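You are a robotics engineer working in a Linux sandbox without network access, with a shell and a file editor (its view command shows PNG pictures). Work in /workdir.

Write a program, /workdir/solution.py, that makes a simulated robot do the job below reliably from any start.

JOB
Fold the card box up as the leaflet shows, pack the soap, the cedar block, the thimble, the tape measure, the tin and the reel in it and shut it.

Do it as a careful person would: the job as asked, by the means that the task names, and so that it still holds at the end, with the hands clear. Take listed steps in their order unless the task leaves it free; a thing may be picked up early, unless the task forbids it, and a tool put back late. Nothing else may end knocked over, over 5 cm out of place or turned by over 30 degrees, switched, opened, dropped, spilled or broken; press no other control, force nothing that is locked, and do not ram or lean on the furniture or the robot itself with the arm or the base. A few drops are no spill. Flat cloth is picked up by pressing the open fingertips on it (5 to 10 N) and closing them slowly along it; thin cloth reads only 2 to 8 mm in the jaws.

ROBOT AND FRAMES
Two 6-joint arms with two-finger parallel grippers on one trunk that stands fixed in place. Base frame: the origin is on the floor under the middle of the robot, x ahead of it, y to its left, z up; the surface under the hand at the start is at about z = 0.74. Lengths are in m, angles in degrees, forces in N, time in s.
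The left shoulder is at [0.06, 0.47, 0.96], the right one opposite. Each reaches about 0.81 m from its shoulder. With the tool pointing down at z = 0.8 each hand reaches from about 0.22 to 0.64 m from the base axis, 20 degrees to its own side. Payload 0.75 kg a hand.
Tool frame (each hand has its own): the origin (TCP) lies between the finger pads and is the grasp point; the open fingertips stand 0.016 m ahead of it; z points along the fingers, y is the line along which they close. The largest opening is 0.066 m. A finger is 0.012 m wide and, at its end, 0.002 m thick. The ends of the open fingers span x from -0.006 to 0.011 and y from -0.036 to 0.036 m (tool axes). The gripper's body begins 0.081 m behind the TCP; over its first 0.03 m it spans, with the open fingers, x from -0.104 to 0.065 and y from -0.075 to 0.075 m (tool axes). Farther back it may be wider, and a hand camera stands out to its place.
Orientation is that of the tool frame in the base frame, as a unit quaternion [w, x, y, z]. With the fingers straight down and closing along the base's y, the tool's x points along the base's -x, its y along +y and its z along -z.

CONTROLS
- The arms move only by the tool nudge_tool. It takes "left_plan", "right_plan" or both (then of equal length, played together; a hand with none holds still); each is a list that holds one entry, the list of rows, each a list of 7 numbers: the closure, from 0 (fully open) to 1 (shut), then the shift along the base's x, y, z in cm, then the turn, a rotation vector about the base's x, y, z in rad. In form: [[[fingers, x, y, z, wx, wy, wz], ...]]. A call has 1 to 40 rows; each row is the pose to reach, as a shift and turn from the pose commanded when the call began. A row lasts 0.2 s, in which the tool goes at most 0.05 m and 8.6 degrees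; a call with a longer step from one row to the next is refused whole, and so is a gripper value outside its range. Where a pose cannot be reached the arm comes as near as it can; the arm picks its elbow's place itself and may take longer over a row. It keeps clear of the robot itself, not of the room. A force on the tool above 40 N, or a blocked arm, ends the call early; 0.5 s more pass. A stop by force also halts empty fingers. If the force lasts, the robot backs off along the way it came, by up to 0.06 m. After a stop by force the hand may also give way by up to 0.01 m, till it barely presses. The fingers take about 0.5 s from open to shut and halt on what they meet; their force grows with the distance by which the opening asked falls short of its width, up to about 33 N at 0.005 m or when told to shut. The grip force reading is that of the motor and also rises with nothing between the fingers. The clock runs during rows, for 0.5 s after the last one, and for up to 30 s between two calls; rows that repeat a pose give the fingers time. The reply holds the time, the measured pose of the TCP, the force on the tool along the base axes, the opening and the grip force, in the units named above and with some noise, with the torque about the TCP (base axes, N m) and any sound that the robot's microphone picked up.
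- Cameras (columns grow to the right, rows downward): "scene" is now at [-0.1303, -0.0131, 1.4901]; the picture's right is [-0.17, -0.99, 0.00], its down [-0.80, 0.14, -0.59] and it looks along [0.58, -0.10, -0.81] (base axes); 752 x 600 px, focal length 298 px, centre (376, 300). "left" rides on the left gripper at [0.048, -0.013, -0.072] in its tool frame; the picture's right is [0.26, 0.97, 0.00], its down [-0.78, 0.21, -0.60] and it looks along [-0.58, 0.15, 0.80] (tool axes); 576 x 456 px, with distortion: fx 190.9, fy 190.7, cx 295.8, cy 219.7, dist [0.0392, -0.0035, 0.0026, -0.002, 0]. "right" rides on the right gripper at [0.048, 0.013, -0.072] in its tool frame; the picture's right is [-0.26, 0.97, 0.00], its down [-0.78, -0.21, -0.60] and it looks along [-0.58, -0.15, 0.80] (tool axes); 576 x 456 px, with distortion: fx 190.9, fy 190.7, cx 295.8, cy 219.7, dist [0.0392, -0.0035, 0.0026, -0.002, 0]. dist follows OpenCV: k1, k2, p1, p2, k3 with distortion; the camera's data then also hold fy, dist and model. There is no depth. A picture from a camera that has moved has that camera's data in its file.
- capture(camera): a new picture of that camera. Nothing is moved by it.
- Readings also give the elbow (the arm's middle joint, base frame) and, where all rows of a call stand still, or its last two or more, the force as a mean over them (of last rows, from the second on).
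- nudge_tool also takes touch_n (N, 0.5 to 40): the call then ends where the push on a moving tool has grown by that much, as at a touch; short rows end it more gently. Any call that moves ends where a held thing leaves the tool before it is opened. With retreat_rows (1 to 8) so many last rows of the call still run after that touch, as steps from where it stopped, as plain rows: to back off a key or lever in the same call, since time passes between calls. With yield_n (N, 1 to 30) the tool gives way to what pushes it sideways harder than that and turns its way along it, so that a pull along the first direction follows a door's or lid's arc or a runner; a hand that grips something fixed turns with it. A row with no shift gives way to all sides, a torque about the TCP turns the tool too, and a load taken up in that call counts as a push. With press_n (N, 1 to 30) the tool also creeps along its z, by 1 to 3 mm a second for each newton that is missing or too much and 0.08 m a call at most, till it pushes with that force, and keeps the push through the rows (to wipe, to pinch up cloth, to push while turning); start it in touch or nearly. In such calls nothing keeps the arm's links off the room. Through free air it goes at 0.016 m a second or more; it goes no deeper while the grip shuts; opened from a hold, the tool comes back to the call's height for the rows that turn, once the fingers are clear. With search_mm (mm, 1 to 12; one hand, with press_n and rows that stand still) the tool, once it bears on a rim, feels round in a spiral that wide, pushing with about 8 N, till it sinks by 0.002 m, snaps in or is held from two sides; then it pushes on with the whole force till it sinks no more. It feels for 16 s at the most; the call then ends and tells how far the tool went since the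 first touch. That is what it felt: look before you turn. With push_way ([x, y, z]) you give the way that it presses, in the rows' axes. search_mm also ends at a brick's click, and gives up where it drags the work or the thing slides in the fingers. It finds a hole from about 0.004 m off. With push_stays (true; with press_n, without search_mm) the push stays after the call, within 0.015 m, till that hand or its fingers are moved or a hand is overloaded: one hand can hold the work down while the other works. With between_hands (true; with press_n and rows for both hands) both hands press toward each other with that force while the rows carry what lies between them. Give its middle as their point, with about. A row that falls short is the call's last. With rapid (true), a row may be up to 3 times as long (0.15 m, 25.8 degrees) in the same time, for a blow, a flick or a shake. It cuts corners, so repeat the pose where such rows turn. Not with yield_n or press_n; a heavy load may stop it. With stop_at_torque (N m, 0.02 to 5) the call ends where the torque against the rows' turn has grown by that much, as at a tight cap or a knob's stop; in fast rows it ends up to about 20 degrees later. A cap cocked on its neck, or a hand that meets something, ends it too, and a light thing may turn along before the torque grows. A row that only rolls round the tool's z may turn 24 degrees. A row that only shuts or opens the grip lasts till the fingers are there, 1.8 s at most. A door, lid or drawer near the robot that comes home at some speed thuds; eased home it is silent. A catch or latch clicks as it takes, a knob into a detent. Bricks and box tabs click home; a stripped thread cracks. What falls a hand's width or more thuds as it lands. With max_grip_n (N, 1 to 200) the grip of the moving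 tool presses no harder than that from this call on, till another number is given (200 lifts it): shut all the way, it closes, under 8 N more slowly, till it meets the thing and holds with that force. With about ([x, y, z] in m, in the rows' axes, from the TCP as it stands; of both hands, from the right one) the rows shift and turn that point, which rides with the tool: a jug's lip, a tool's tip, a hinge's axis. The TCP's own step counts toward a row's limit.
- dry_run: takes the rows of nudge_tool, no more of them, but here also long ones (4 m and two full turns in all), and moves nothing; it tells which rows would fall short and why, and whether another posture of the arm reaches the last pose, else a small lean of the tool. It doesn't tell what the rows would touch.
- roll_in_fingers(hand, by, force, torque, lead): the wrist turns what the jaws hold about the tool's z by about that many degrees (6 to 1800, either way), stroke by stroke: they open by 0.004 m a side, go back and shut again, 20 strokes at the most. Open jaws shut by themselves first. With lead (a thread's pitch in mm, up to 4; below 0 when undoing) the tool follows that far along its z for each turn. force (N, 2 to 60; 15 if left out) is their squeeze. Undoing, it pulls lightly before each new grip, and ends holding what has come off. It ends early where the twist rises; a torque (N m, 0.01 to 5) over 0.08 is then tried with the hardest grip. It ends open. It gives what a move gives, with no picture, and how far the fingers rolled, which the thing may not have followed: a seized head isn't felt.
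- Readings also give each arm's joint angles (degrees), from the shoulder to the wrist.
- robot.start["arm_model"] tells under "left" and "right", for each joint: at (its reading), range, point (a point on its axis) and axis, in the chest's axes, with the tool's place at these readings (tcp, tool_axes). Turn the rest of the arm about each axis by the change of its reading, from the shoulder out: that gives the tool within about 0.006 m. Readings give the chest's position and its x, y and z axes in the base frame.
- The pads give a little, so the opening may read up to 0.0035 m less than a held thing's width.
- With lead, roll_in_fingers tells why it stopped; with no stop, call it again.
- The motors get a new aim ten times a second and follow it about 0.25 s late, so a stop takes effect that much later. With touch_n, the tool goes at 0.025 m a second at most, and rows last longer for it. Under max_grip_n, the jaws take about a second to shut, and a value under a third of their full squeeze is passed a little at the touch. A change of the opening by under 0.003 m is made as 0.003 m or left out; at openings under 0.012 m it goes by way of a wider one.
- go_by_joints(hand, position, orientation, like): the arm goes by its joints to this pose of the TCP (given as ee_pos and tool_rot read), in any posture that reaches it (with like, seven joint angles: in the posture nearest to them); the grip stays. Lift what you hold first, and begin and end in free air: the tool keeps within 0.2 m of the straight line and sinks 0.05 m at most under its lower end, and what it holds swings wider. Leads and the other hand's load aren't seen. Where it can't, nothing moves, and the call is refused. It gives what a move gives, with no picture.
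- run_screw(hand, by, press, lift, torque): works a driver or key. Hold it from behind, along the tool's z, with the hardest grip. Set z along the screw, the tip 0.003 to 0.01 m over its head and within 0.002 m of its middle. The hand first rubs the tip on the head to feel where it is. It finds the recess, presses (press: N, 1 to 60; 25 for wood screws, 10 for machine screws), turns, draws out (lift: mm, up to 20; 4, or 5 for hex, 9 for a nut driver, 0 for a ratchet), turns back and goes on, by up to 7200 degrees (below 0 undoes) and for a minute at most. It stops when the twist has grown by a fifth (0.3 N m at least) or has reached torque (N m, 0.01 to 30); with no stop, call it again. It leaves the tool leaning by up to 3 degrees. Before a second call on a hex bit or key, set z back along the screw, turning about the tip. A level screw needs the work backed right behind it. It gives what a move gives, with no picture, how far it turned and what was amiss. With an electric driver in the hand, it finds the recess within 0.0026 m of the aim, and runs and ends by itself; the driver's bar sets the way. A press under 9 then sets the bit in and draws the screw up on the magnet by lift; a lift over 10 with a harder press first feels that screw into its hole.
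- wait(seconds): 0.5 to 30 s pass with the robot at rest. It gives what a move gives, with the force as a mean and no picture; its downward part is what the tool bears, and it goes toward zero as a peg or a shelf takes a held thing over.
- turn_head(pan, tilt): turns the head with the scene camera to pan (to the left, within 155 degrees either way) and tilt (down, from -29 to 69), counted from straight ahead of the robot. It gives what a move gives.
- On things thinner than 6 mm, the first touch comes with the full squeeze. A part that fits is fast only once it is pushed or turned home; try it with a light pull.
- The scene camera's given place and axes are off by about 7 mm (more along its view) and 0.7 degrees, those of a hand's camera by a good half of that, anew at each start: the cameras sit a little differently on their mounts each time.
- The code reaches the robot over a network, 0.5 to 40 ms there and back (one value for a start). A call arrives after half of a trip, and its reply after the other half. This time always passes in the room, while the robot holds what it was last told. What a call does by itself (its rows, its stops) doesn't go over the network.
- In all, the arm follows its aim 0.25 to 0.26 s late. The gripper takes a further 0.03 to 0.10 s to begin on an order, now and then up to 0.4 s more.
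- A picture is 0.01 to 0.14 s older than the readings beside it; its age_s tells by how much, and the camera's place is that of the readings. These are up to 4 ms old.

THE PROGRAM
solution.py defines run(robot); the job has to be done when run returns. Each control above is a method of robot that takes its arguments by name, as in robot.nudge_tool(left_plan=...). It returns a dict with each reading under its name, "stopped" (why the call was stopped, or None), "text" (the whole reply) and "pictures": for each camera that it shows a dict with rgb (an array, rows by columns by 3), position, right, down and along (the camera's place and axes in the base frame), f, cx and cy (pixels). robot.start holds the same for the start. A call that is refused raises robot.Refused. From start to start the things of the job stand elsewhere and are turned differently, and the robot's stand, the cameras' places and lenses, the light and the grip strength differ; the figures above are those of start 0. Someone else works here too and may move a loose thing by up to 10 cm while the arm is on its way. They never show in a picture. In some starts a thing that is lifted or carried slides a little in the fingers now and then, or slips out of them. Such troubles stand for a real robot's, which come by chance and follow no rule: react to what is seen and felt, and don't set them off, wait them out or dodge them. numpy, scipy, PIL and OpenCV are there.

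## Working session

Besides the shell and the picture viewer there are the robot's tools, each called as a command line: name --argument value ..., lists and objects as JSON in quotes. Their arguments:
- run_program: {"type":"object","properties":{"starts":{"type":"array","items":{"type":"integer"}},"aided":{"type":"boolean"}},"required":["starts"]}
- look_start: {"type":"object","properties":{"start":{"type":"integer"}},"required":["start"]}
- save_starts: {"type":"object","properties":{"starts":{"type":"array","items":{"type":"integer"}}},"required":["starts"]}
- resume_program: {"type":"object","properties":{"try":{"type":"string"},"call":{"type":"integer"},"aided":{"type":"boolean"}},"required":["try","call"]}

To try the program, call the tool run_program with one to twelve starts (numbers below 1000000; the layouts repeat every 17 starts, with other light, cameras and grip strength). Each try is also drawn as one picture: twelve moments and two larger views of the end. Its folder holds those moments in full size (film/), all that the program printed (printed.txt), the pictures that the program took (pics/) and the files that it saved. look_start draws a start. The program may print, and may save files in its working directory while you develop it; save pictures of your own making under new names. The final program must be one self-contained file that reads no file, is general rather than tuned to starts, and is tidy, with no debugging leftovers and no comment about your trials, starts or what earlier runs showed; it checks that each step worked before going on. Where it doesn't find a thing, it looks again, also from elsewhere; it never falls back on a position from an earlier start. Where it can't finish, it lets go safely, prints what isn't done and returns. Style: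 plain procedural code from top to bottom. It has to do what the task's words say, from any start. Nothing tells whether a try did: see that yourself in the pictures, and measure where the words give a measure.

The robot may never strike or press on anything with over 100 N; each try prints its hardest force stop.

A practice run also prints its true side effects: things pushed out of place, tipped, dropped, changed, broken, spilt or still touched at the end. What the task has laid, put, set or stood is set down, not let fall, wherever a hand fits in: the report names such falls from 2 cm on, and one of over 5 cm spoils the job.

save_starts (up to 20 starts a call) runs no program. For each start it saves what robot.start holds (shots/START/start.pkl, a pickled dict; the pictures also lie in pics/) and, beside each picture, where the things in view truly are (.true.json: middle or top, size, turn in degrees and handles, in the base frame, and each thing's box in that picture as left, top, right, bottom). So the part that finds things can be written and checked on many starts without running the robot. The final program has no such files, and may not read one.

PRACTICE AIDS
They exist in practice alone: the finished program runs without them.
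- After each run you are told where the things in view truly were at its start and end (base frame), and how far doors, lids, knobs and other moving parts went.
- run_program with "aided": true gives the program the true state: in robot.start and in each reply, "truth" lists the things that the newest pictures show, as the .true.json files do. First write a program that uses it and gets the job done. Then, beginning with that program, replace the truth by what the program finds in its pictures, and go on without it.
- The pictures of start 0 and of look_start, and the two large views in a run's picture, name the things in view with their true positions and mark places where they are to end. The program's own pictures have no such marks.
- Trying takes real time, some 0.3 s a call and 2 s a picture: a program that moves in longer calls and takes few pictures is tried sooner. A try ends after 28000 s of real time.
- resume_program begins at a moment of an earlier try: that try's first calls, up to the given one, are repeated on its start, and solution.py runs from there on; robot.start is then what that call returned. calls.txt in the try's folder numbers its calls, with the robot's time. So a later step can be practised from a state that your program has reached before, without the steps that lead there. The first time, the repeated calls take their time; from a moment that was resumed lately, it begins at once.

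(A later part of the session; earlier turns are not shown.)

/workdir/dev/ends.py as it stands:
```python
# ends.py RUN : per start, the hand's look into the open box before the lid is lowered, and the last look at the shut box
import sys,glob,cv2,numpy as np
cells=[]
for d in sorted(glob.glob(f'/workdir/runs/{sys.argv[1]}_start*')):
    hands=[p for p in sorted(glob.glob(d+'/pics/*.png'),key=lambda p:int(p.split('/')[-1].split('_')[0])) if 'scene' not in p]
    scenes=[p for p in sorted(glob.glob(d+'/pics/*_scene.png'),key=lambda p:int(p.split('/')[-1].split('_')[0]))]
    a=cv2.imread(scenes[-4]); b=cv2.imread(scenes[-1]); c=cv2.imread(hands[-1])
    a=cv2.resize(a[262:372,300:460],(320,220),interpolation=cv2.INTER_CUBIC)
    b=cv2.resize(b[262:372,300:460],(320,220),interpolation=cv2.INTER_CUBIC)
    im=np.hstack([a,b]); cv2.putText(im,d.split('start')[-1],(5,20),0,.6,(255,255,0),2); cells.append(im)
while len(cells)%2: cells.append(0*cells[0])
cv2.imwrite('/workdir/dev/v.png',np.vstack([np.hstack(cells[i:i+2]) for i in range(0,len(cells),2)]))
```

run_program --starts '[271,272,273,274,275,276,277,278,279,280,281,282]' --aided false

```text
start 271: the program ran to its end; ended at 1143 s after 680 calls; force stops 0; side effects: none; picture: runs/124_start271/film.png
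truly, at the start (base frame, m): card box middle [0.414, 0.1, 0.741], turned 179.0 degrees; soap middle [0.236, 0.25, 0.75], turned -123.0 degrees; card box inside top [0.414, 0.098, 0.743], turned 179.0 degrees; cedar block middle [0.334, -0.379, 0.749], turned -173.0 degrees; thimble middle [0.465, -0.279, 0.751], turned 3.0 degrees; tape measure middle [0.486, -0.341, 0.748], turned 81.0 degrees; tin middle [0.564, 0.285, 0.749], turned 51.0 degrees; reel middle [0.307, 0.433, 0.752], turned -10.0 degrees; card box front wall middle [0.416, 0.205, 0.741], turned to -0.0 degrees (shut 90.0, open 0.0); card box wall top middle [0.417, 0.233, 0.741], turned to -0.0 degrees (shut 90.0, open 0.0); card box right front ear middle [0.296, 0.209, 0.741], turned to -0.0 degrees (shut 90.0, open 0.0); card box inner wall middle [0.417, 0.26, 0.741], turned to 0.0 degrees (shut 90.0, open 0.0); card box right side middle [0.293, 0.102, 0.741], turned to 0.0 degrees (shut 90.0, open 0.0); card box right lid wing middle [0.3, -0.108, 0.741], turned to 0.0 degrees (shut 90.0, open 0.0); card box left front ear middle [0.537, 0.205, 0.741], turned to -0.0 degrees (shut 90.0, open 0.0); card box lid middle [0.41, -0.107, 0.741], turned to 0.0 degrees (shut 90.0, open 0.0)
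truly, at the end (base frame, m): card box middle [0.405, -0.002, 0.741], turned -179.0 degrees; drum shell middle [0.515, -0.77, 0.802], turned -90.0 degrees; drum head middle [0.318, -0.805, 0.749], turned -90.0 degrees
truly, parts that move: card box front wall turns from 90 (shut) to 0 (open) degrees: -0 at the start, -0 to 91.5 on the way, 89.4 at the end; card box wall top turns from 90 (shut) to 0 (open) degrees: -0 at the start, -0 to 97.7 on the way, 88.6 at the end; card box right front ear turns from 90 (shut) to 0 (open) degrees: -0 at the start, -0 to 147.2 on the way, 90 at the end; card box inner wall turns from 90 (shut) to 0 (open) degrees: 0 at the start, -1.9 to 106.4 on the way, 90.6 at the end; card box right side turns from 90 (shut) to 0 (open) degrees: 0 at the start, 0 to 133.6 on the way, 89.7 at the end; card box right lid wing turns from 90 (shut) to 0 (open) degrees: 0 at the start, 0 to 165.4 on the way, 96.6 at the end; card box left front ear turns from 90 (shut) to 0 (open) degrees: -0 at the start, -2 to 148.6 on the way, 89.6 at the end; card box lid turns from 90 (shut) to 0 (open) degrees: 0 at the start, -1 to 94.9 on the way, 94.9 at the end
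The box is folded and shut.
All things are packed.

start 272: the program ran to its end; ended at 1328 s after 852 calls; force stops 0; side effects: none; picture: runs/124_start272/film.png
truly, at the start (base frame, m): card box middle [0.425, 0.047, 0.741], turned 144.0 degrees; soap middle [0.531, 0.334, 0.75], turned 32.0 degrees; card box inside top [0.424, 0.046, 0.743], turned 144.0 degrees; cedar block middle [0.473, -0.372, 0.749], turned -135.0 degrees; thimble middle [0.721, -0.424, 0.751], turned 57.0 degrees; tape measure middle [0.518, -0.258, 0.748], turned 41.0 degrees; tin middle [0.446, 0.262, 0.749], turned 106.0 degrees; reel middle [0.571, 0.256, 0.752], turned 67.0 degrees; card box left lid wing middle [0.39, -0.187, 0.741], turned to 0.0 degrees (shut 90.0, open 0.0); card box left back ear middle [0.46, -0.109, 0.741], turned to 0.0 degrees (shut 90.0, open 0.0); card box lid middle [0.303, -0.119, 0.741], turned to -0.0 degrees (shut 90.0, open 0.0); card box back wall middle [0.362, -0.038, 0.741], turned to -0.0 degrees (shut 90.0, open 0.0); card box lid flap middle [0.246, -0.197, 0.741], turned to -0.0 degrees (shut 90.0, open 0.0); card box left side middle [0.522, -0.025, 0.741], turned to 0.0 degrees (shut 90.0, open 0.0); card box right lid wing middle [0.212, -0.056, 0.741], turned to 0.0 degrees (shut 90.0, open 0.0); card box right side middle [0.328, 0.118, 0.741], turned to 0.0 degrees (shut 90.0, open 0.0)
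truly, at the end (base frame, m): card box middle [0.403, 0.01, 0.741], turned -178.0 degrees
truly, parts that move: card box left lid wing turns from 90 (shut) to 0 (open) degrees: 0 at the start, 0 to 165.3 on the way, 96.2 at the end; card box left back ear turns from 90 (shut) to 0 (open) degrees: 0 at the start, -1.4 to 153.7 on the way, 90.7 at the end; card box lid turns from 90 (shut) to 0 (open) degrees: -0 at the start, -0.4 to 94.4 on the way, 94.4 at the end; card box back wall turns from 90 (shut) to 0 (open) degrees: -0 at the start, -1.3 to 90.5 on the way, 87.5 at the end; card box lid flap turns from 90 (shut) to 0 (open) degrees: -0 at the start, -27 to 104 on the way, 85.3 at the end; card box left side turns from 90 (shut) to 0 (open) degrees: 0 at the start, 0 to 135 on the way, 89.6 at the end; card box right lid wing turns from 90 (shut) to 0 (open) degrees: 0 at the start, 0 to 163.3 on the way, 95.5 at the end; card box right side turns from 90 (shut) to 0 (open) degrees: 0 at the start, 0 to 131.5 on the way, 90 at the end
fold side near: a joint of the right arm is at its end
pack soap: the soap is not in the fingers
The box is folded and shut.
All things are packed.

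start 273: the program ran to its end; ended at 1231 s after 732 calls; force stops 0; side effects: none; picture: runs/124_start273/film.png
truly, at the start (base frame, m): card box middle [0.418, -0.011, 0.741], turned -164.0 degrees; soap middle [0.49, 0.216, 0.75], turned 140.0 degrees; card box inside top [0.418, -0.013, 0.743], turned -164.0 degrees; cedar block middle [0.421, -0.495, 0.749], turned 135.0 degrees; thimble middle [0.299, -0.313, 0.751], turned -119.0 degrees; tape measure middle [0.541, -0.481, 0.748], turned 35.0 degrees; tin middle [0.646, 0.115, 0.749], turned 18.0 degrees; reel middle [0.335, 0.228, 0.752], turned 76.0 degrees; card box lid middle [0.474, -0.21, 0.741], turned to 0.0 degrees (shut 90.0, open 0.0); card box right lid wing middle [0.368, -0.243, 0.741], turned to 0.0 degrees (shut 90.0, open 0.0); card box lid flap middle [0.5, -0.302, 0.741], turned to 0.0 degrees (shut 90.0, open 0.0); card box wall top middle [0.381, 0.117, 0.741], turned to -0.0 degrees (shut 90.0, open 0.0); card box front wall middle [0.389, 0.091, 0.741], turned to -0.0 degrees (shut 90.0, open 0.0); card box inner wall middle [0.374, 0.143, 0.741], turned to 0.0 degrees (shut 90.0, open 0.0); card box right front ear middle [0.272, 0.059, 0.741], turned to -0.0 degrees (shut 90.0, open 0.0); card box back wall middle [0.447, -0.113, 0.741], turned to -0.0 degrees (shut 90.0, open 0.0)
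truly, at the end (base frame, m): card box middle [0.403, 0.003, 0.741], turned -179.0 degrees
truly, parts that move: card box lid turns from 90 (shut) to 0 (open) degrees: 0 at the start, -0.4 to 94.9 on the way, 94.9 at the end; card box right lid wing turns from 90 (shut) to 0 (open) degrees: 0 at the start, -0.1 to 164 on the way, 95.2 at the end; card box lid flap turns from 90 (shut) to 0 (open) degrees: 0 at the start, -25.2 to 104 on the way, 84.8 at the end; card box wall top turns from 90 (shut) to 0 (open) degrees: -0 at the start, -0 to 98.6 on the way, 83.9 at the end; card box front wall turns from 90 (shut) to 0 (open) degrees: -0 at the start, -0 to 91.4 on the way, 89.4 at the end; card box inner wall turns from 90 (shut) to 0 (open) degrees: 0 at the start, -1.6 to 106.2 on the way, 95.2 at the end; card box right front ear turns from 90 (shut) to 0 (open) degrees: -0 at the start, -0 to 146.7 on the way, 89.9 at the end; card box back wall turns from 90 (shut) to 0 (open) degrees: -0 at the start, -0.2 to 90.5 on the way, 87.6 at the end
clear table: the soap is not in the fingers
The box is folded and shut.
All things are packed.

start 274: the program ran to its end; ended at 1165 s after 705 calls; force stops 0; side effects: none; picture: runs/124_start274/film.png
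truly, at the start (base frame, m): card box middle [0.41, -0.001, 0.741], turned -163.0 degrees; soap middle [0.307, 0.279, 0.75], turned -64.0 degrees; card box inside top [0.411, -0.003, 0.743], turned -163.0 degrees; cedar block middle [0.543, -0.468, 0.749], turned 172.0 degrees; thimble middle [0.636, -0.098, 0.751], turned 155.0 degrees; tape measure middle [0.342, -0.439, 0.748], turned 154.0 degrees; tin middle [0.418, 0.293, 0.749], turned 53.0 degrees; reel middle [0.483, 0.298, 0.752], turned 108.0 degrees; card box inner wall middle [0.363, 0.152, 0.741], turned to 0.0 degrees (shut 90.0, open 0.0); card box wall top middle [0.371, 0.126, 0.741], turned to -0.0 degrees (shut 90.0, open 0.0); card box front wall middle [0.379, 0.1, 0.741], turned to -0.0 degrees (shut 90.0, open 0.0); card box left front ear middle [0.494, 0.137, 0.741], turned to -0.0 degrees (shut 90.0, open 0.0); card box right front ear middle [0.263, 0.066, 0.741], turned to -0.0 degrees (shut 90.0, open 0.0); card box left side middle [0.526, 0.035, 0.741], turned to 0.0 degrees (shut 90.0, open 0.0); card box right side middle [0.295, -0.037, 0.741], turned to 0.0 degrees (shut 90.0, open 0.0); card box right lid wing middle [0.367, -0.234, 0.741], turned to 0.0 degrees (shut 90.0, open 0.0)
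truly, at the end (base frame, m): card box middle [0.404, 0.001, 0.741], turned -180.0 degrees
truly, parts that move: card box inner wall turns from 90 (shut) to 0 (open) degrees: 0 at the start, -1.2 to 108.5 on the way, 98.2 at the end; card box wall top turns from 90 (shut) to 0 (open) degrees: -0 at the start, -0 to 98.7 on the way, 80.8 at the end; card box front wall turns from 90 (shut) to 0 (open) degrees: -0 at the start, -0 to 91.5 on the way, 89.5 at the end; card box left front ear turns from 90 (shut) to 0 (open) degrees: -0 at the start, -4.2 to 148.2 on the way, 89.6 at the end; card box right front ear turns from 90 (shut) to 0 (open) degrees: -0 at the start, -0 to 147.4 on the way, 89.6 at the end; card box left side turns from 90 (shut) to 0 (open) degrees: 0 at the start, 0 to 136.3 on the way, 89.6 at the end; card box right side turns from 90 (shut) to 0 (open) degrees: 0 at the start, 0 to 132.6 on the way, 89.7 at the end; card box right lid wing turns from 90 (shut) to 0 (open) degrees: 0 at the start, 0 to 163.6 on the way, 94.8 at the end
The box is folded and shut.
All things are packed.

start 275: the program ran to its end; ended at 1242 s after 741 calls; force stops 0; side effects: none; picture: runs/124_start275/film.png
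truly, at the start (base frame, m): card box middle [0.461, 0.038, 0.741], turned 170.0 degrees; soap middle [0.327, 0.25, 0.75], turned 178.0 degrees; card box inside top [0.461, 0.036, 0.743], turned 170.0 degrees; cedar block middle [0.466, -0.359, 0.749], turned 149.0 degrees; thimble middle [0.665, -0.249, 0.751], turned 0.0 degrees; tape measure middle [0.3, -0.329, 0.748], turned 110.0 degrees; tin middle [0.578, 0.314, 0.749], turned -100.0 degrees; reel middle [0.5, 0.265, 0.752], turned -121.0 degrees; card box right lid wing middle [0.317, -0.15, 0.741], turned to 0.0 degrees (shut 90.0, open 0.0); card box right back ear middle [0.325, -0.045, 0.741], turned to 0.0 degrees (shut 90.0, open 0.0); card box lid middle [0.426, -0.165, 0.741], turned to 0.0 degrees (shut 90.0, open 0.0); card box back wall middle [0.443, -0.066, 0.741], turned to -0.0 degrees (shut 90.0, open 0.0); card box right side middle [0.342, 0.058, 0.741], turned to 0.0 degrees (shut 90.0, open 0.0); card box lid flap middle [0.41, -0.26, 0.741], turned to 0.0 degrees (shut 90.0, open 0.0); card box right front ear middle [0.36, 0.164, 0.741], turned to -0.0 degrees (shut 90.0, open 0.0); card box left lid wing middle [0.535, -0.187, 0.741], turned to 0.0 degrees (shut 90.0, open 0.0)
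truly, at the end (base frame, m): card box middle [0.404, 0.002, 0.741], turned -179.0 degrees
truly, parts that move: card box right lid wing turns from 90 (shut) to 0 (open) degrees: 0 at the start, 0 to 160.8 on the way, 94.1 at the end; card box right back ear turns from 90 (shut) to 0 (open) degrees: 0 at the start, 0 to 148.8 on the way, 90 at the end; card box lid turns from 90 (shut) to 0 (open) degrees: 0 at the start, -0.6 to 94.9 on the way, 94.9 at the end; card box back wall turns from 90 (shut) to 0 (open) degrees: -0 at the start, -1.4 to 90.5 on the way, 87.6 at the end; card box right side turns from 90 (shut) to 0 (open) degrees: 0 at the start, 0 to 129.1 on the way, 89.9 at the end; card box lid flap turns from 90 (shut) to 0 (open) degrees: 0 at the start, -26.5 to 104.3 on the way, 84.8 at the end; card box right front ear turns from 90 (shut) to 0 (open) degrees: -0 at the start, -0 to 143.6 on the way, 89.6 at the end; card box left lid wing turns from 90 (shut) to 0 (open) degrees: 0 at the start, 0 to 168 on the way, 97.7 at the end
The box is folded and shut.
All things are packed.

start 276: the program ran to its end; ended at 1301 s after 798 calls; force stops 0; side effects: none; picture: runs/124_start276/film.png
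truly, at the start (base frame, m): card box middle [0.477, 0.011, 0.741], turned 175.0 degrees; soap middle [0.321, 0.267, 0.75], turned -178.0 degrees; card box inside top [0.477, 0.01, 0.743], turned 175.0 degrees; cedar block middle [0.607, -0.363, 0.749], turned 130.0 degrees; thimble middle [0.281, -0.293, 0.751], turned -144.0 degrees; tape measure middle [0.32, -0.374, 0.748], turned -85.0 degrees; tin middle [0.627, 0.255, 0.749], turned -8.0 degrees; reel middle [0.524, 0.27, 0.752], turned 6.0 degrees; card box right front ear middle [0.366, 0.128, 0.741], turned to -0.0 degrees (shut 90.0, open 0.0); card box right side middle [0.357, 0.021, 0.741], turned to 0.0 degrees (shut 90.0, open 0.0); card box front wall middle [0.486, 0.117, 0.741], turned to -0.0 degrees (shut 90.0, open 0.0); card box wall top middle [0.488, 0.144, 0.741], turned to -0.0 degrees (shut 90.0, open 0.0); card box inner wall middle [0.49, 0.171, 0.741], turned to 0.0 degrees (shut 90.0, open 0.0); card box right back ear middle [0.349, -0.084, 0.741], turned to 0.0 degrees (shut 90.0, open 0.0); card box right lid wing middle [0.35, -0.188, 0.741], turned to 0.0 degrees (shut 90.0, open 0.0); card box lid middle [0.461, -0.194, 0.741], turned to 0.0 degrees (shut 90.0, open 0.0)
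truly, at the end (base frame, m): card box middle [0.395, 0.004, 0.741], turned -179.0 degrees
truly, parts that move: card box right front ear turns from 90 (shut) to 0 (open) degrees: -0 at the start, -0 to 148.7 on the way, 89.7 at the end; card box right side turns from 90 (shut) to 0 (open) degrees: 0 at the start, 0 to 132.2 on the way, 89.7 at the end; card box front wall turns from 90 (shut) to 0 (open) degrees: -0 at the start, -0 to 91.5 on the way, 89.4 at the end; card box wall top turns from 90 (shut) to 0 (open) degrees: -0 at the start, -1.3 to 98.2 on the way, 85 at the end; card box inner wall turns from 90 (shut) to 0 (open) degrees: 0 at the start, 0 to 110 on the way, 94.1 at the end; card box right back ear turns from 90 (shut) to 0 (open) degrees: 0 at the start, 0 to 149.8 on the way, 89.6 at the end; card box right lid wing turns from 90 (shut) to 0 (open) degrees: 0 at the start, -0.1 to 166.5 on the way, 97.5 at the end; card box lid turns from 90 (shut) to 0 (open) degrees: 0 at the start, -0.4 to 94.9 on the way, 94.9 at the end
pack cedar block: the cedar block is not in the fingers
The box is folded and shut.
All things are packed.

start 277: the program ran to its end; ended at 1210 s after 729 calls; force stops 0; side effects: none; picture: runs/124_start277/film.png
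truly, at the start (base frame, m): card box middle [0.337, -0.077, 0.741], turned -148.0 degrees; soap middle [0.504, 0.238, 0.75], turned 72.0 degrees; card box inside top [0.338, -0.079, 0.743], turned -148.0 degrees; cedar block middle [0.27, -0.311, 0.749], turned 85.0 degrees; thimble middle [0.369, -0.464, 0.751], turned -84.0 degrees; tape measure middle [0.601, -0.384, 0.748], turned -54.0 degrees; tin middle [0.519, 0.334, 0.749], turned 92.0 degrees; reel middle [0.249, 0.339, 0.752], turned 11.0 degrees; card box lid middle [0.447, -0.252, 0.741], turned to 0.0 degrees (shut 90.0, open 0.0); card box back wall middle [0.393, -0.167, 0.741], turned to -0.0 degrees (shut 90.0, open 0.0); card box lid flap middle [0.497, -0.334, 0.741], turned to 0.0 degrees (shut 90.0, open 0.0); card box right lid wing middle [0.355, -0.313, 0.741], turned to 0.0 degrees (shut 90.0, open 0.0); card box left lid wing middle [0.542, -0.196, 0.741], turned to 0.0 degrees (shut 90.0, open 0.0); card box right back ear middle [0.291, -0.23, 0.741], turned to 0.0 degrees (shut 90.0, open 0.0); card box left back ear middle [0.495, -0.103, 0.741], turned to 0.0 degrees (shut 90.0, open 0.0); card box right side middle [0.235, -0.141, 0.741], turned to 0.0 degrees (shut 90.0, open 0.0)
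truly, at the end (base frame, m): card box middle [0.408, 0.006, 0.741], turned -179.0 degrees
truly, parts that move: card box lid turns from 90 (shut) to 0 (open) degrees: 0 at the start, -0.7 to 94.9 on the way, 94.9 at the end; card box back wall turns from 90 (shut) to 0 (open) degrees: -0 at the start, -0.2 to 90.5 on the way, 87.6 at the end; card box lid flap turns from 90 (shut) to 0 (open) degrees: 0 at the start, -26.4 to 103.3 on the way, 84.8 at the end; card box right lid wing turns from 90 (shut) to 0 (open) degrees: 0 at the start, 0 to 162.5 on the way, 94.1 at the end; card box left lid wing turns from 90 (shut) to 0 (open) degrees: 0 at the start, 0 to 172 on the way, 98 at the end; card box right back ear turns from 90 (shut) to 0 (open) degrees: 0 at the start, 0 to 149.5 on the way, 90 at the end; card box left back ear turns from 90 (shut) to 0 (open) degrees: 0 at the start, -2.1 to 150.8 on the way, 90 at the end; card box right side turns from 90 (shut) to 0 (open) degrees: 0 at the start, 0 to 129.9 on the way, 89.7 at the end
fold side far: the box has moved
The box is folded and shut.
All things are packed.

start 278: the program ran to its end; ended at 1237 s after 740 calls; force stops 0; side effects: none; picture: runs/124_start278/film.png
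truly, at the start (base frame, m): card box middle [0.452, -0.073, 0.741], turned 12.0 degrees; soap middle [0.428, 0.318, 0.75], turned 37.0 degrees; card box inside top [0.452, -0.071, 0.743], turned 12.0 degrees; cedar block middle [0.617, -0.493, 0.749], turned -94.0 degrees; thimble middle [0.487, -0.321, 0.751], turned 158.0 degrees; tape measure middle [0.703, -0.363, 0.748], turned 53.0 degrees; tin middle [0.392, 0.415, 0.749], turned 146.0 degrees; reel middle [0.343, 0.308, 0.752], turned -77.0 degrees; card box left front ear middle [0.356, -0.203, 0.741], turned to -0.0 degrees (shut 90.0, open 0.0); card box wall top middle [0.479, -0.204, 0.741], turned to -0.0 degrees (shut 90.0, open 0.0); card box front wall middle [0.473, -0.177, 0.741], turned to -0.0 degrees (shut 90.0, open 0.0); card box inner wall middle [0.484, -0.23, 0.741], turned to 0.0 degrees (shut 90.0, open 0.0); card box left side middle [0.334, -0.098, 0.741], turned to 0.0 degrees (shut 90.0, open 0.0); card box left lid wing middle [0.301, 0.109, 0.741], turned to 0.0 degrees (shut 90.0, open 0.0); card box left back ear middle [0.313, 0.005, 0.741], turned to 0.0 degrees (shut 90.0, open 0.0); card box lid middle [0.41, 0.129, 0.741], turned to 0.0 degrees (shut 90.0, open 0.0)
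truly, at the end (base frame, m): card box middle [0.406, -0.002, 0.741], turned 0.0 degrees
truly, parts that move: card box left front ear turns from 90 (shut) to 0 (open) degrees: -0 at the start, -0 to 142.9 on the way, 89.8 at the end; card box wall top turns from 90 (shut) to 0 (open) degrees: -0 at the start, -0 to 98.2 on the way, 80.3 at the end; card box front wall turns from 90 (shut) to 0 (open) degrees: -0 at the start, -0 to 91.4 on the way, 89.5 at the end; card box inner wall turns from 90 (shut) to 0 (open) degrees: 0 at the start, -1.3 to 107.9 on the way, 98.7 at the end; card box left side turns from 90 (shut) to 0 (open) degrees: 0 at the start, 0 to 129.8 on the way, 89.6 at the end; card box left lid wing turns from 90 (shut) to 0 (open) degrees: 0 at the start, -0.2 to 172 on the way, 102 at the end; card box left back ear turns from 90 (shut) to 0 (open) degrees: 0 at the start, 0 to 147.8 on the way, 89.7 at the end; card box lid turns from 90 (shut) to 0 (open) degrees: 0 at the start, -0.6 to 94.1 on the way, 94.1 at the end
fold side far: the box has moved
The box is folded and shut.
All things are packed.

start 279: the program ran to its end; ended at 1241 s after 751 calls; force stops 0; side effects: none; picture: runs/124_start279/film.png
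truly, at the start (base frame, m): card box middle [0.451, 0.01, 0.741], turned -174.0 degrees; soap middle [0.57, 0.316, 0.75], turned -145.0 degrees; card box inside top [0.451, 0.009, 0.743], turned -174.0 degrees; cedar block middle [0.404, -0.362, 0.749], turned -159.0 degrees; thimble middle [0.612, -0.432, 0.751], turned -69.0 degrees; tape measure middle [0.283, -0.286, 0.748], turned -47.0 degrees; tin middle [0.456, 0.268, 0.749], turned 136.0 degrees; reel middle [0.378, 0.354, 0.752], turned -112.0 degrees; card box wall top middle [0.437, 0.143, 0.741], turned to -0.0 degrees (shut 90.0, open 0.0); card box inner wall middle [0.434, 0.17, 0.741], turned to 0.0 degrees (shut 90.0, open 0.0); card box front wall middle [0.44, 0.116, 0.741], turned to -0.0 degrees (shut 90.0, open 0.0); card box right front ear middle [0.32, 0.104, 0.741], turned to -0.0 degrees (shut 90.0, open 0.0); card box right side middle [0.331, -0.003, 0.741], turned to 0.0 degrees (shut 90.0, open 0.0); card box left front ear middle [0.559, 0.13, 0.741], turned to -0.0 degrees (shut 90.0, open 0.0); card box right lid wing middle [0.364, -0.21, 0.741], turned to 0.0 degrees (shut 90.0, open 0.0); card box right back ear middle [0.343, -0.107, 0.741], turned to 0.0 degrees (shut 90.0, open 0.0)
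truly, at the end (base frame, m): card box middle [0.401, 0.002, 0.741], turned -179.0 degrees
truly, parts that move: card box wall top turns from 90 (shut) to 0 (open) degrees: -0 at the start, -0 to 98.6 on the way, 82.9 at the end; card box inner wall turns from 90 (shut) to 0 (open) degrees: 0 at the start, -2.4 to 108.6 on the way, 96.2 at the end; card box front wall turns from 90 (shut) to 0 (open) degrees: -0 at the start, -0 to 91.4 on the way, 89.4 at the end; card box right front ear turns from 90 (shut) to 0 (open) degrees: -0 at the start, -0.1 to 148 on the way, 89.8 at the end; card box right side turns from 90 (shut) to 0 (open) degrees: 0 at the start, 0 to 133.8 on the way, 89.6 at the end; card box left front ear turns from 90 (shut) to 0 (open) degrees: -0 at the start, -3.2 to 147.8 on the way, 89.6 at the end; card box right lid wing turns from 90 (shut) to 0 (open) degrees: 0 at the start, -0.3 to 163 on the way, 94.4 at the end; card box right back ear turns from 90 (shut) to 0 (open) degrees: 0 at the start, -0.1 to 149.3 on the way, 89.5 at the end
bend flap: a hand fell short of its way
The box is folded and shut.
All things are packed.

start 280: the program ran to its end; ended at 1298 s after 787 calls; force stops 1, the hardest at 40 N; side effects: none; picture: runs/124_start280/film.png
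truly, at the start (base frame, m): card box middle [0.485, 0.01, 0.741], turned 166.0 degrees; soap middle [0.415, 0.371, 0.75], turned 84.0 degrees; card box inside top [0.485, 0.008, 0.743], turned 166.0 degrees; cedar block middle [0.584, -0.458, 0.749], turned -83.0 degrees; thimble middle [0.526, -0.419, 0.751], turned 63.0 degrees; tape measure middle [0.623, -0.27, 0.748], turned 33.0 degrees; tin middle [0.345, 0.281, 0.749], turned 76.0 degrees; reel middle [0.516, 0.268, 0.752], turned 68.0 degrees; card box right front ear middle [0.394, 0.143, 0.741], turned to -0.0 degrees (shut 90.0, open 0.0); card box right side middle [0.368, 0.039, 0.741], turned to 0.0 degrees (shut 90.0, open 0.0); card box right lid wing middle [0.328, -0.167, 0.741], turned to 0.0 degrees (shut 90.0, open 0.0); card box right back ear middle [0.343, -0.063, 0.741], turned to 0.0 degrees (shut 90.0, open 0.0); card box front wall middle [0.511, 0.112, 0.741], turned to -0.0 degrees (shut 90.0, open 0.0); card box lid middle [0.436, -0.19, 0.741], turned to 0.0 degrees (shut 90.0, open 0.0); card box back wall middle [0.46, -0.093, 0.741], turned to -0.0 degrees (shut 90.0, open 0.0); card box wall top middle [0.517, 0.139, 0.741], turned to -0.0 degrees (shut 90.0, open 0.0)
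truly, at the end (base frame, m): card box middle [0.394, 0.008, 0.741], turned -179.0 degrees
truly, parts that move: card box right front ear turns from 90 (shut) to 0 (open) degrees: -0 at the start, -0 to 146 on the way, 89.6 at the end; card box right side turns from 90 (shut) to 0 (open) degrees: 0 at the start, 0 to 133.8 on the way, 89.6 at the end; card box right lid wing turns from 90 (shut) to 0 (open) degrees: 0 at the start, 0 to 167 on the way, 98.1 at the end; card box right back ear turns from 90 (shut) to 0 (open) degrees: 0 at the start, 0 to 149.8 on the way, 90 at the end; card box front wall turns from 90 (shut) to 0 (open) degrees: -0 at the start, -0 to 91.4 on the way, 89.4 at the end; card box lid turns from 90 (shut) to 0 (open) degrees: 0 at the start, -0.8 to 94.6 on the way, 94.6 at the end; card box back wall turns from 90 (shut) to 0 (open) degrees: -0 at the start, -1.3 to 90.5 on the way, 87.5 at the end; card box wall top turns from 90 (shut) to 0 (open) degrees: -0 at the start, -0 to 97.4 on the way, 87.1 at the end
fold side near: stopped in row 1 (left hand): the force on the tool passed its limit at 40 N (the readings are from after the stop); the commanded pose is now the measured one
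The box is folded and shut.
All things are packed.

start 281: the program ran to its end; ended at 1342 s after 840 calls; force stops 0; side effects: none; picture: runs/124_start281/film.png
truly, at the start (base frame, m): card box middle [0.477, -0.007, 0.741], turned 171.0 degrees; soap middle [0.47, 0.279, 0.75], turned -73.0 degrees; card box inside top [0.476, -0.009, 0.743], turned 171.0 degrees; cedar block middle [0.652, -0.227, 0.749], turned 110.0 degrees; thimble middle [0.511, -0.423, 0.751], turned 9.0 degrees; tape measure middle [0.599, -0.387, 0.748], turned 6.0 degrees; tin middle [0.652, 0.231, 0.749], turned 102.0 degrees; reel middle [0.55, 0.23, 0.752], turned 82.0 degrees; card box right front ear middle [0.374, 0.117, 0.741], turned to -0.0 degrees (shut 90.0, open 0.0); card box wall top middle [0.497, 0.124, 0.741], turned to -0.0 degrees (shut 90.0, open 0.0); card box inner wall middle [0.501, 0.151, 0.741], turned to -0.0 degrees (shut 90.0, open 0.0); card box front wall middle [0.493, 0.097, 0.741], turned to -0.0 degrees (shut 90.0, open 0.0); card box right side middle [0.357, 0.011, 0.741], turned to 0.0 degrees (shut 90.0, open 0.0); card box right lid wing middle [0.335, -0.197, 0.741], turned to 0.0 degrees (shut 90.0, open 0.0); card box lid middle [0.445, -0.211, 0.741], turned to -0.0 degrees (shut 90.0, open 0.0); card box lid flap middle [0.43, -0.306, 0.741], turned to 0.0 degrees (shut 90.0, open 0.0)
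truly, at the end (base frame, m): card box middle [0.438, 0.011, 0.741], turned -180.0 degrees
truly, parts that move: card box right front ear turns from 90 (shut) to 0 (open) degrees: -0 at the start, -0 to 147.1 on the way, 89.6 at the end; card box wall top turns from 90 (shut) to 0 (open) degrees: -0 at the start, -0.1 to 97.4 on the way, 86.4 at the end; card box inner wall turns from 90 (shut) to 0 (open) degrees: -0 at the start, -1.1 to 106.9 on the way, 92.8 at the end; card box front wall turns from 90 (shut) to 0 (open) degrees: -0 at the start, -0 to 91.4 on the way, 89.4 at the end; card box right side turns from 90 (shut) to 0 (open) degrees: 0 at the start, 0 to 131.4 on the way, 89.8 at the end; card box right lid wing turns from 90 (shut) to 0 (open) degrees: 0 at the start, -0.1 to 162.3 on the way, 93.6 at the end; card box lid turns from 90 (shut) to 0 (open) degrees: -0 at the start, -0.5 to 94.9 on the way, 94.9 at the end; card box lid flap turns from 90 (shut) to 0 (open) degrees: 0 at the start, -27.9 to 104.5 on the way, 84.8 at the end
The box is folded and shut.
All things are packed.

start 282: the program ran to its end; ended at 1138 s after 667 calls; force stops 0; side effects: none; picture: runs/124_start282/film.png
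truly, at the start (base frame, m): card box middle [0.377, 0.029, 0.741], turned -161.0 degrees; soap middle [0.286, 0.288, 0.75], turned -114.0 degrees; card box inside top [0.378, 0.028, 0.743], turned -161.0 degrees; cedar block middle [0.33, -0.474, 0.749], turned -122.0 degrees; thimble middle [0.622, -0.394, 0.751], turned -58.0 degrees; tape measure middle [0.553, -0.45, 0.748], turned 109.0 degrees; tin middle [0.426, 0.294, 0.749], turned -119.0 degrees; reel middle [0.64, 0.367, 0.752], turned 127.0 degrees; card box wall top middle [0.333, 0.155, 0.741], turned to -0.0 degrees (shut 90.0, open 0.0); card box inner wall middle [0.324, 0.18, 0.741], turned to 0.0 degrees (shut 90.0, open 0.0); card box front wall middle [0.342, 0.129, 0.741], turned to -0.0 degrees (shut 90.0, open 0.0); card box left front ear middle [0.456, 0.17, 0.741], turned to -0.0 degrees (shut 90.0, open 0.0); card box left side middle [0.491, 0.069, 0.741], turned to 0.0 degrees (shut 90.0, open 0.0); card box right lid wing middle [0.343, -0.205, 0.741], turned to 0.0 degrees (shut 90.0, open 0.0); card box right front ear middle [0.228, 0.091, 0.741], turned to -0.0 degrees (shut 90.0, open 0.0); card box lid middle [0.446, -0.165, 0.741], turned to 0.0 degrees (shut 90.0, open 0.0)
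truly, at the end (base frame, m): card box middle [0.401, 0.007, 0.741], turned 180.0 degrees
truly, parts that move: card box wall top turns from 90 (shut) to 0 (open) degrees: -0 at the start, -0 to 97.5 on the way, 87 at the end; card box inner wall turns from 90 (shut) to 0 (open) degrees: 0 at the start, -2.6 to 110.1 on the way, 92.2 at the end; card box front wall turns from 90 (shut) to 0 (open) degrees: -0 at the start, -0 to 91.4 on the way, 89.4 at the end; card box left front ear turns from 90 (shut) to 0 (open) degrees: -0 at the start, -2.5 to 147.8 on the way, 89.6 at the end; card box left side turns from 90 (shut) to 0 (open) degrees: 0 at the start, 0 to 135.6 on the way, 89.5 at the end; card box right lid wing turns from 90 (shut) to 0 (open) degrees: 0 at the start, -0.1 to 165 on the way, 96.3 at the end; card box right front ear turns from 90 (shut) to 0 (open) degrees: -0 at the start, -0 to 144.1 on the way, 89.6 at the end; card box lid turns from 90 (shut) to 0 (open) degrees: 0 at the start, -0.6 to 93.7 on the way, 93.7 at the end
The box is folded and shut.
All things are packed.
```

```bash
cd /workdir && python3 dev/ends.py 124 && cmp solution.py dev/final_124.py && echo same
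```

```text
same
```

View /workdir/dev/v.png

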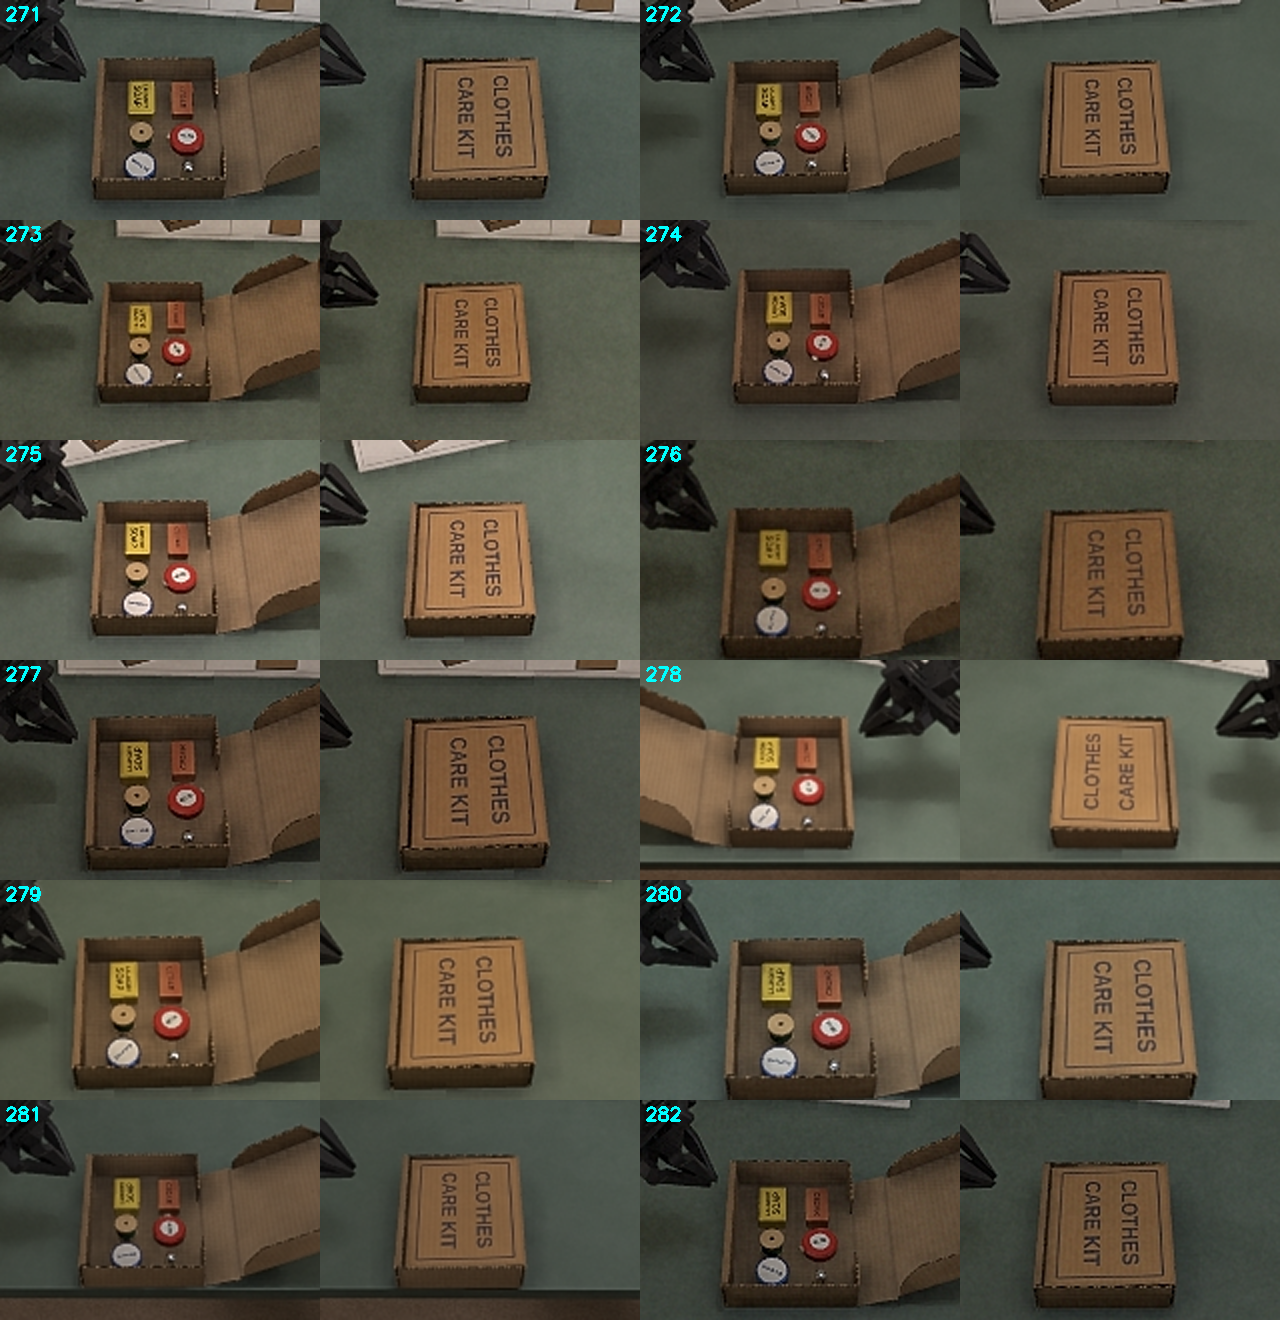

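```bash
cd /workdir && cmp solution.py dev/final_124.py && echo identical && python3 -m py_compile solution.py && wc -l solution.py && grep -nE "open\(|truth|imwrite|pickle|np\.load|np\.save" solution.py | head
```

```text
identical
1930 solution.py
```

View /workdir/dev/v.png

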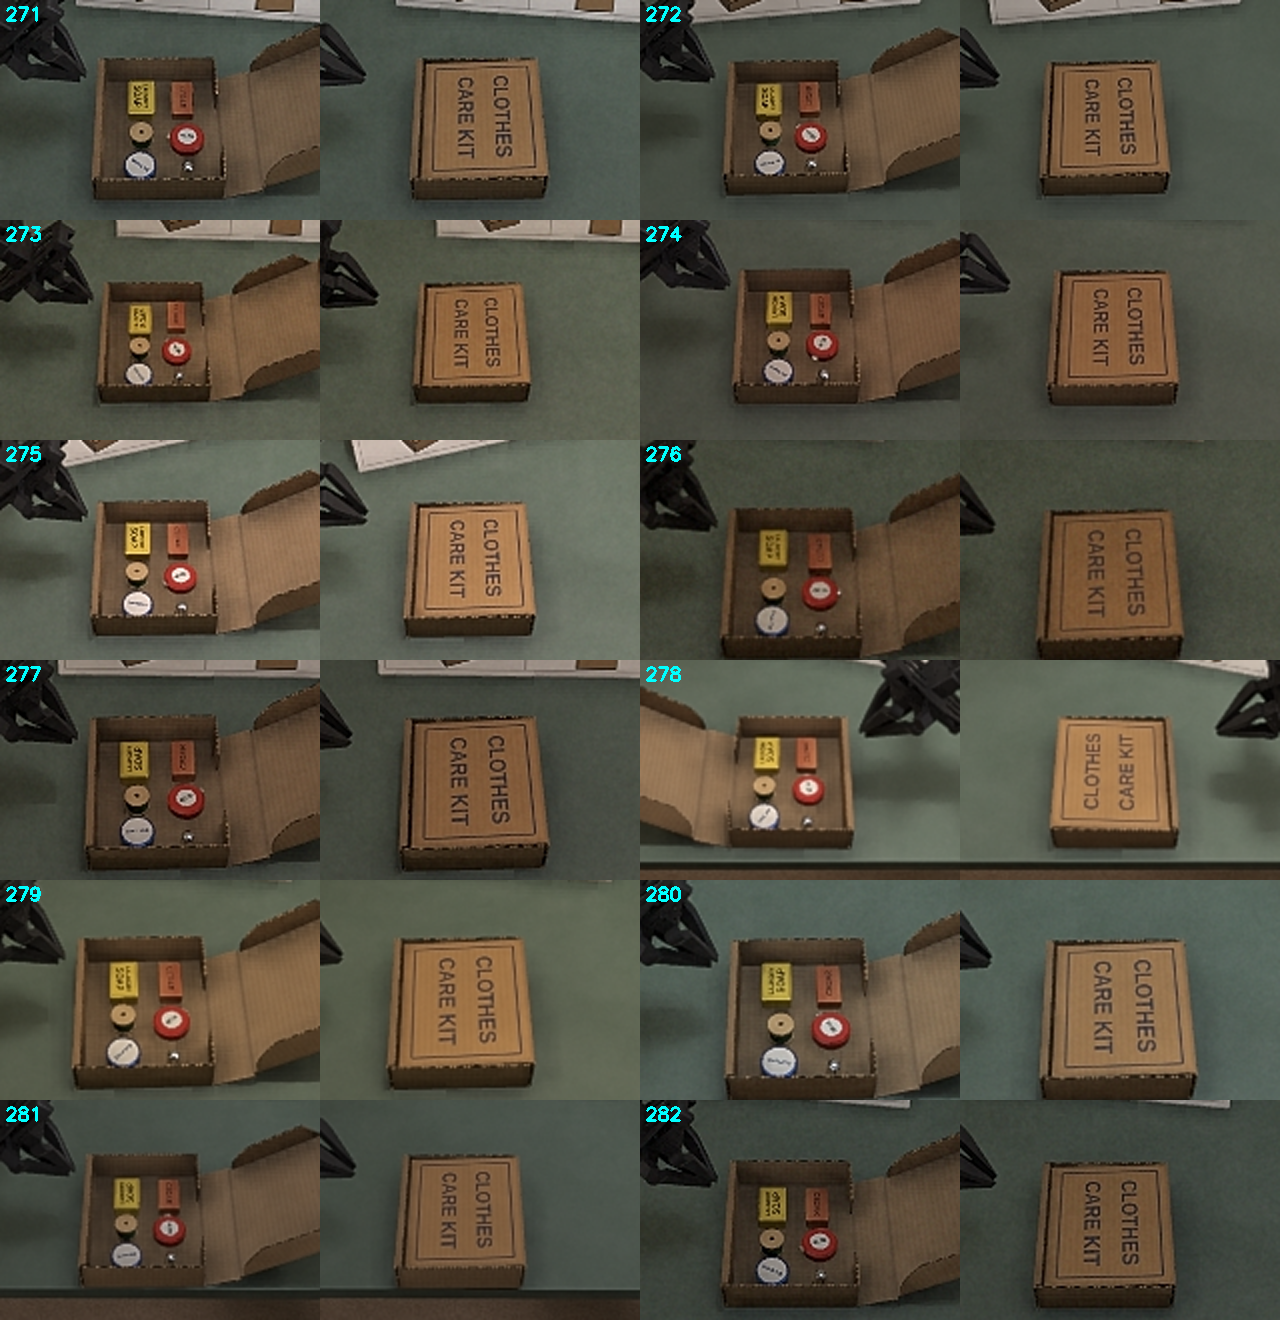

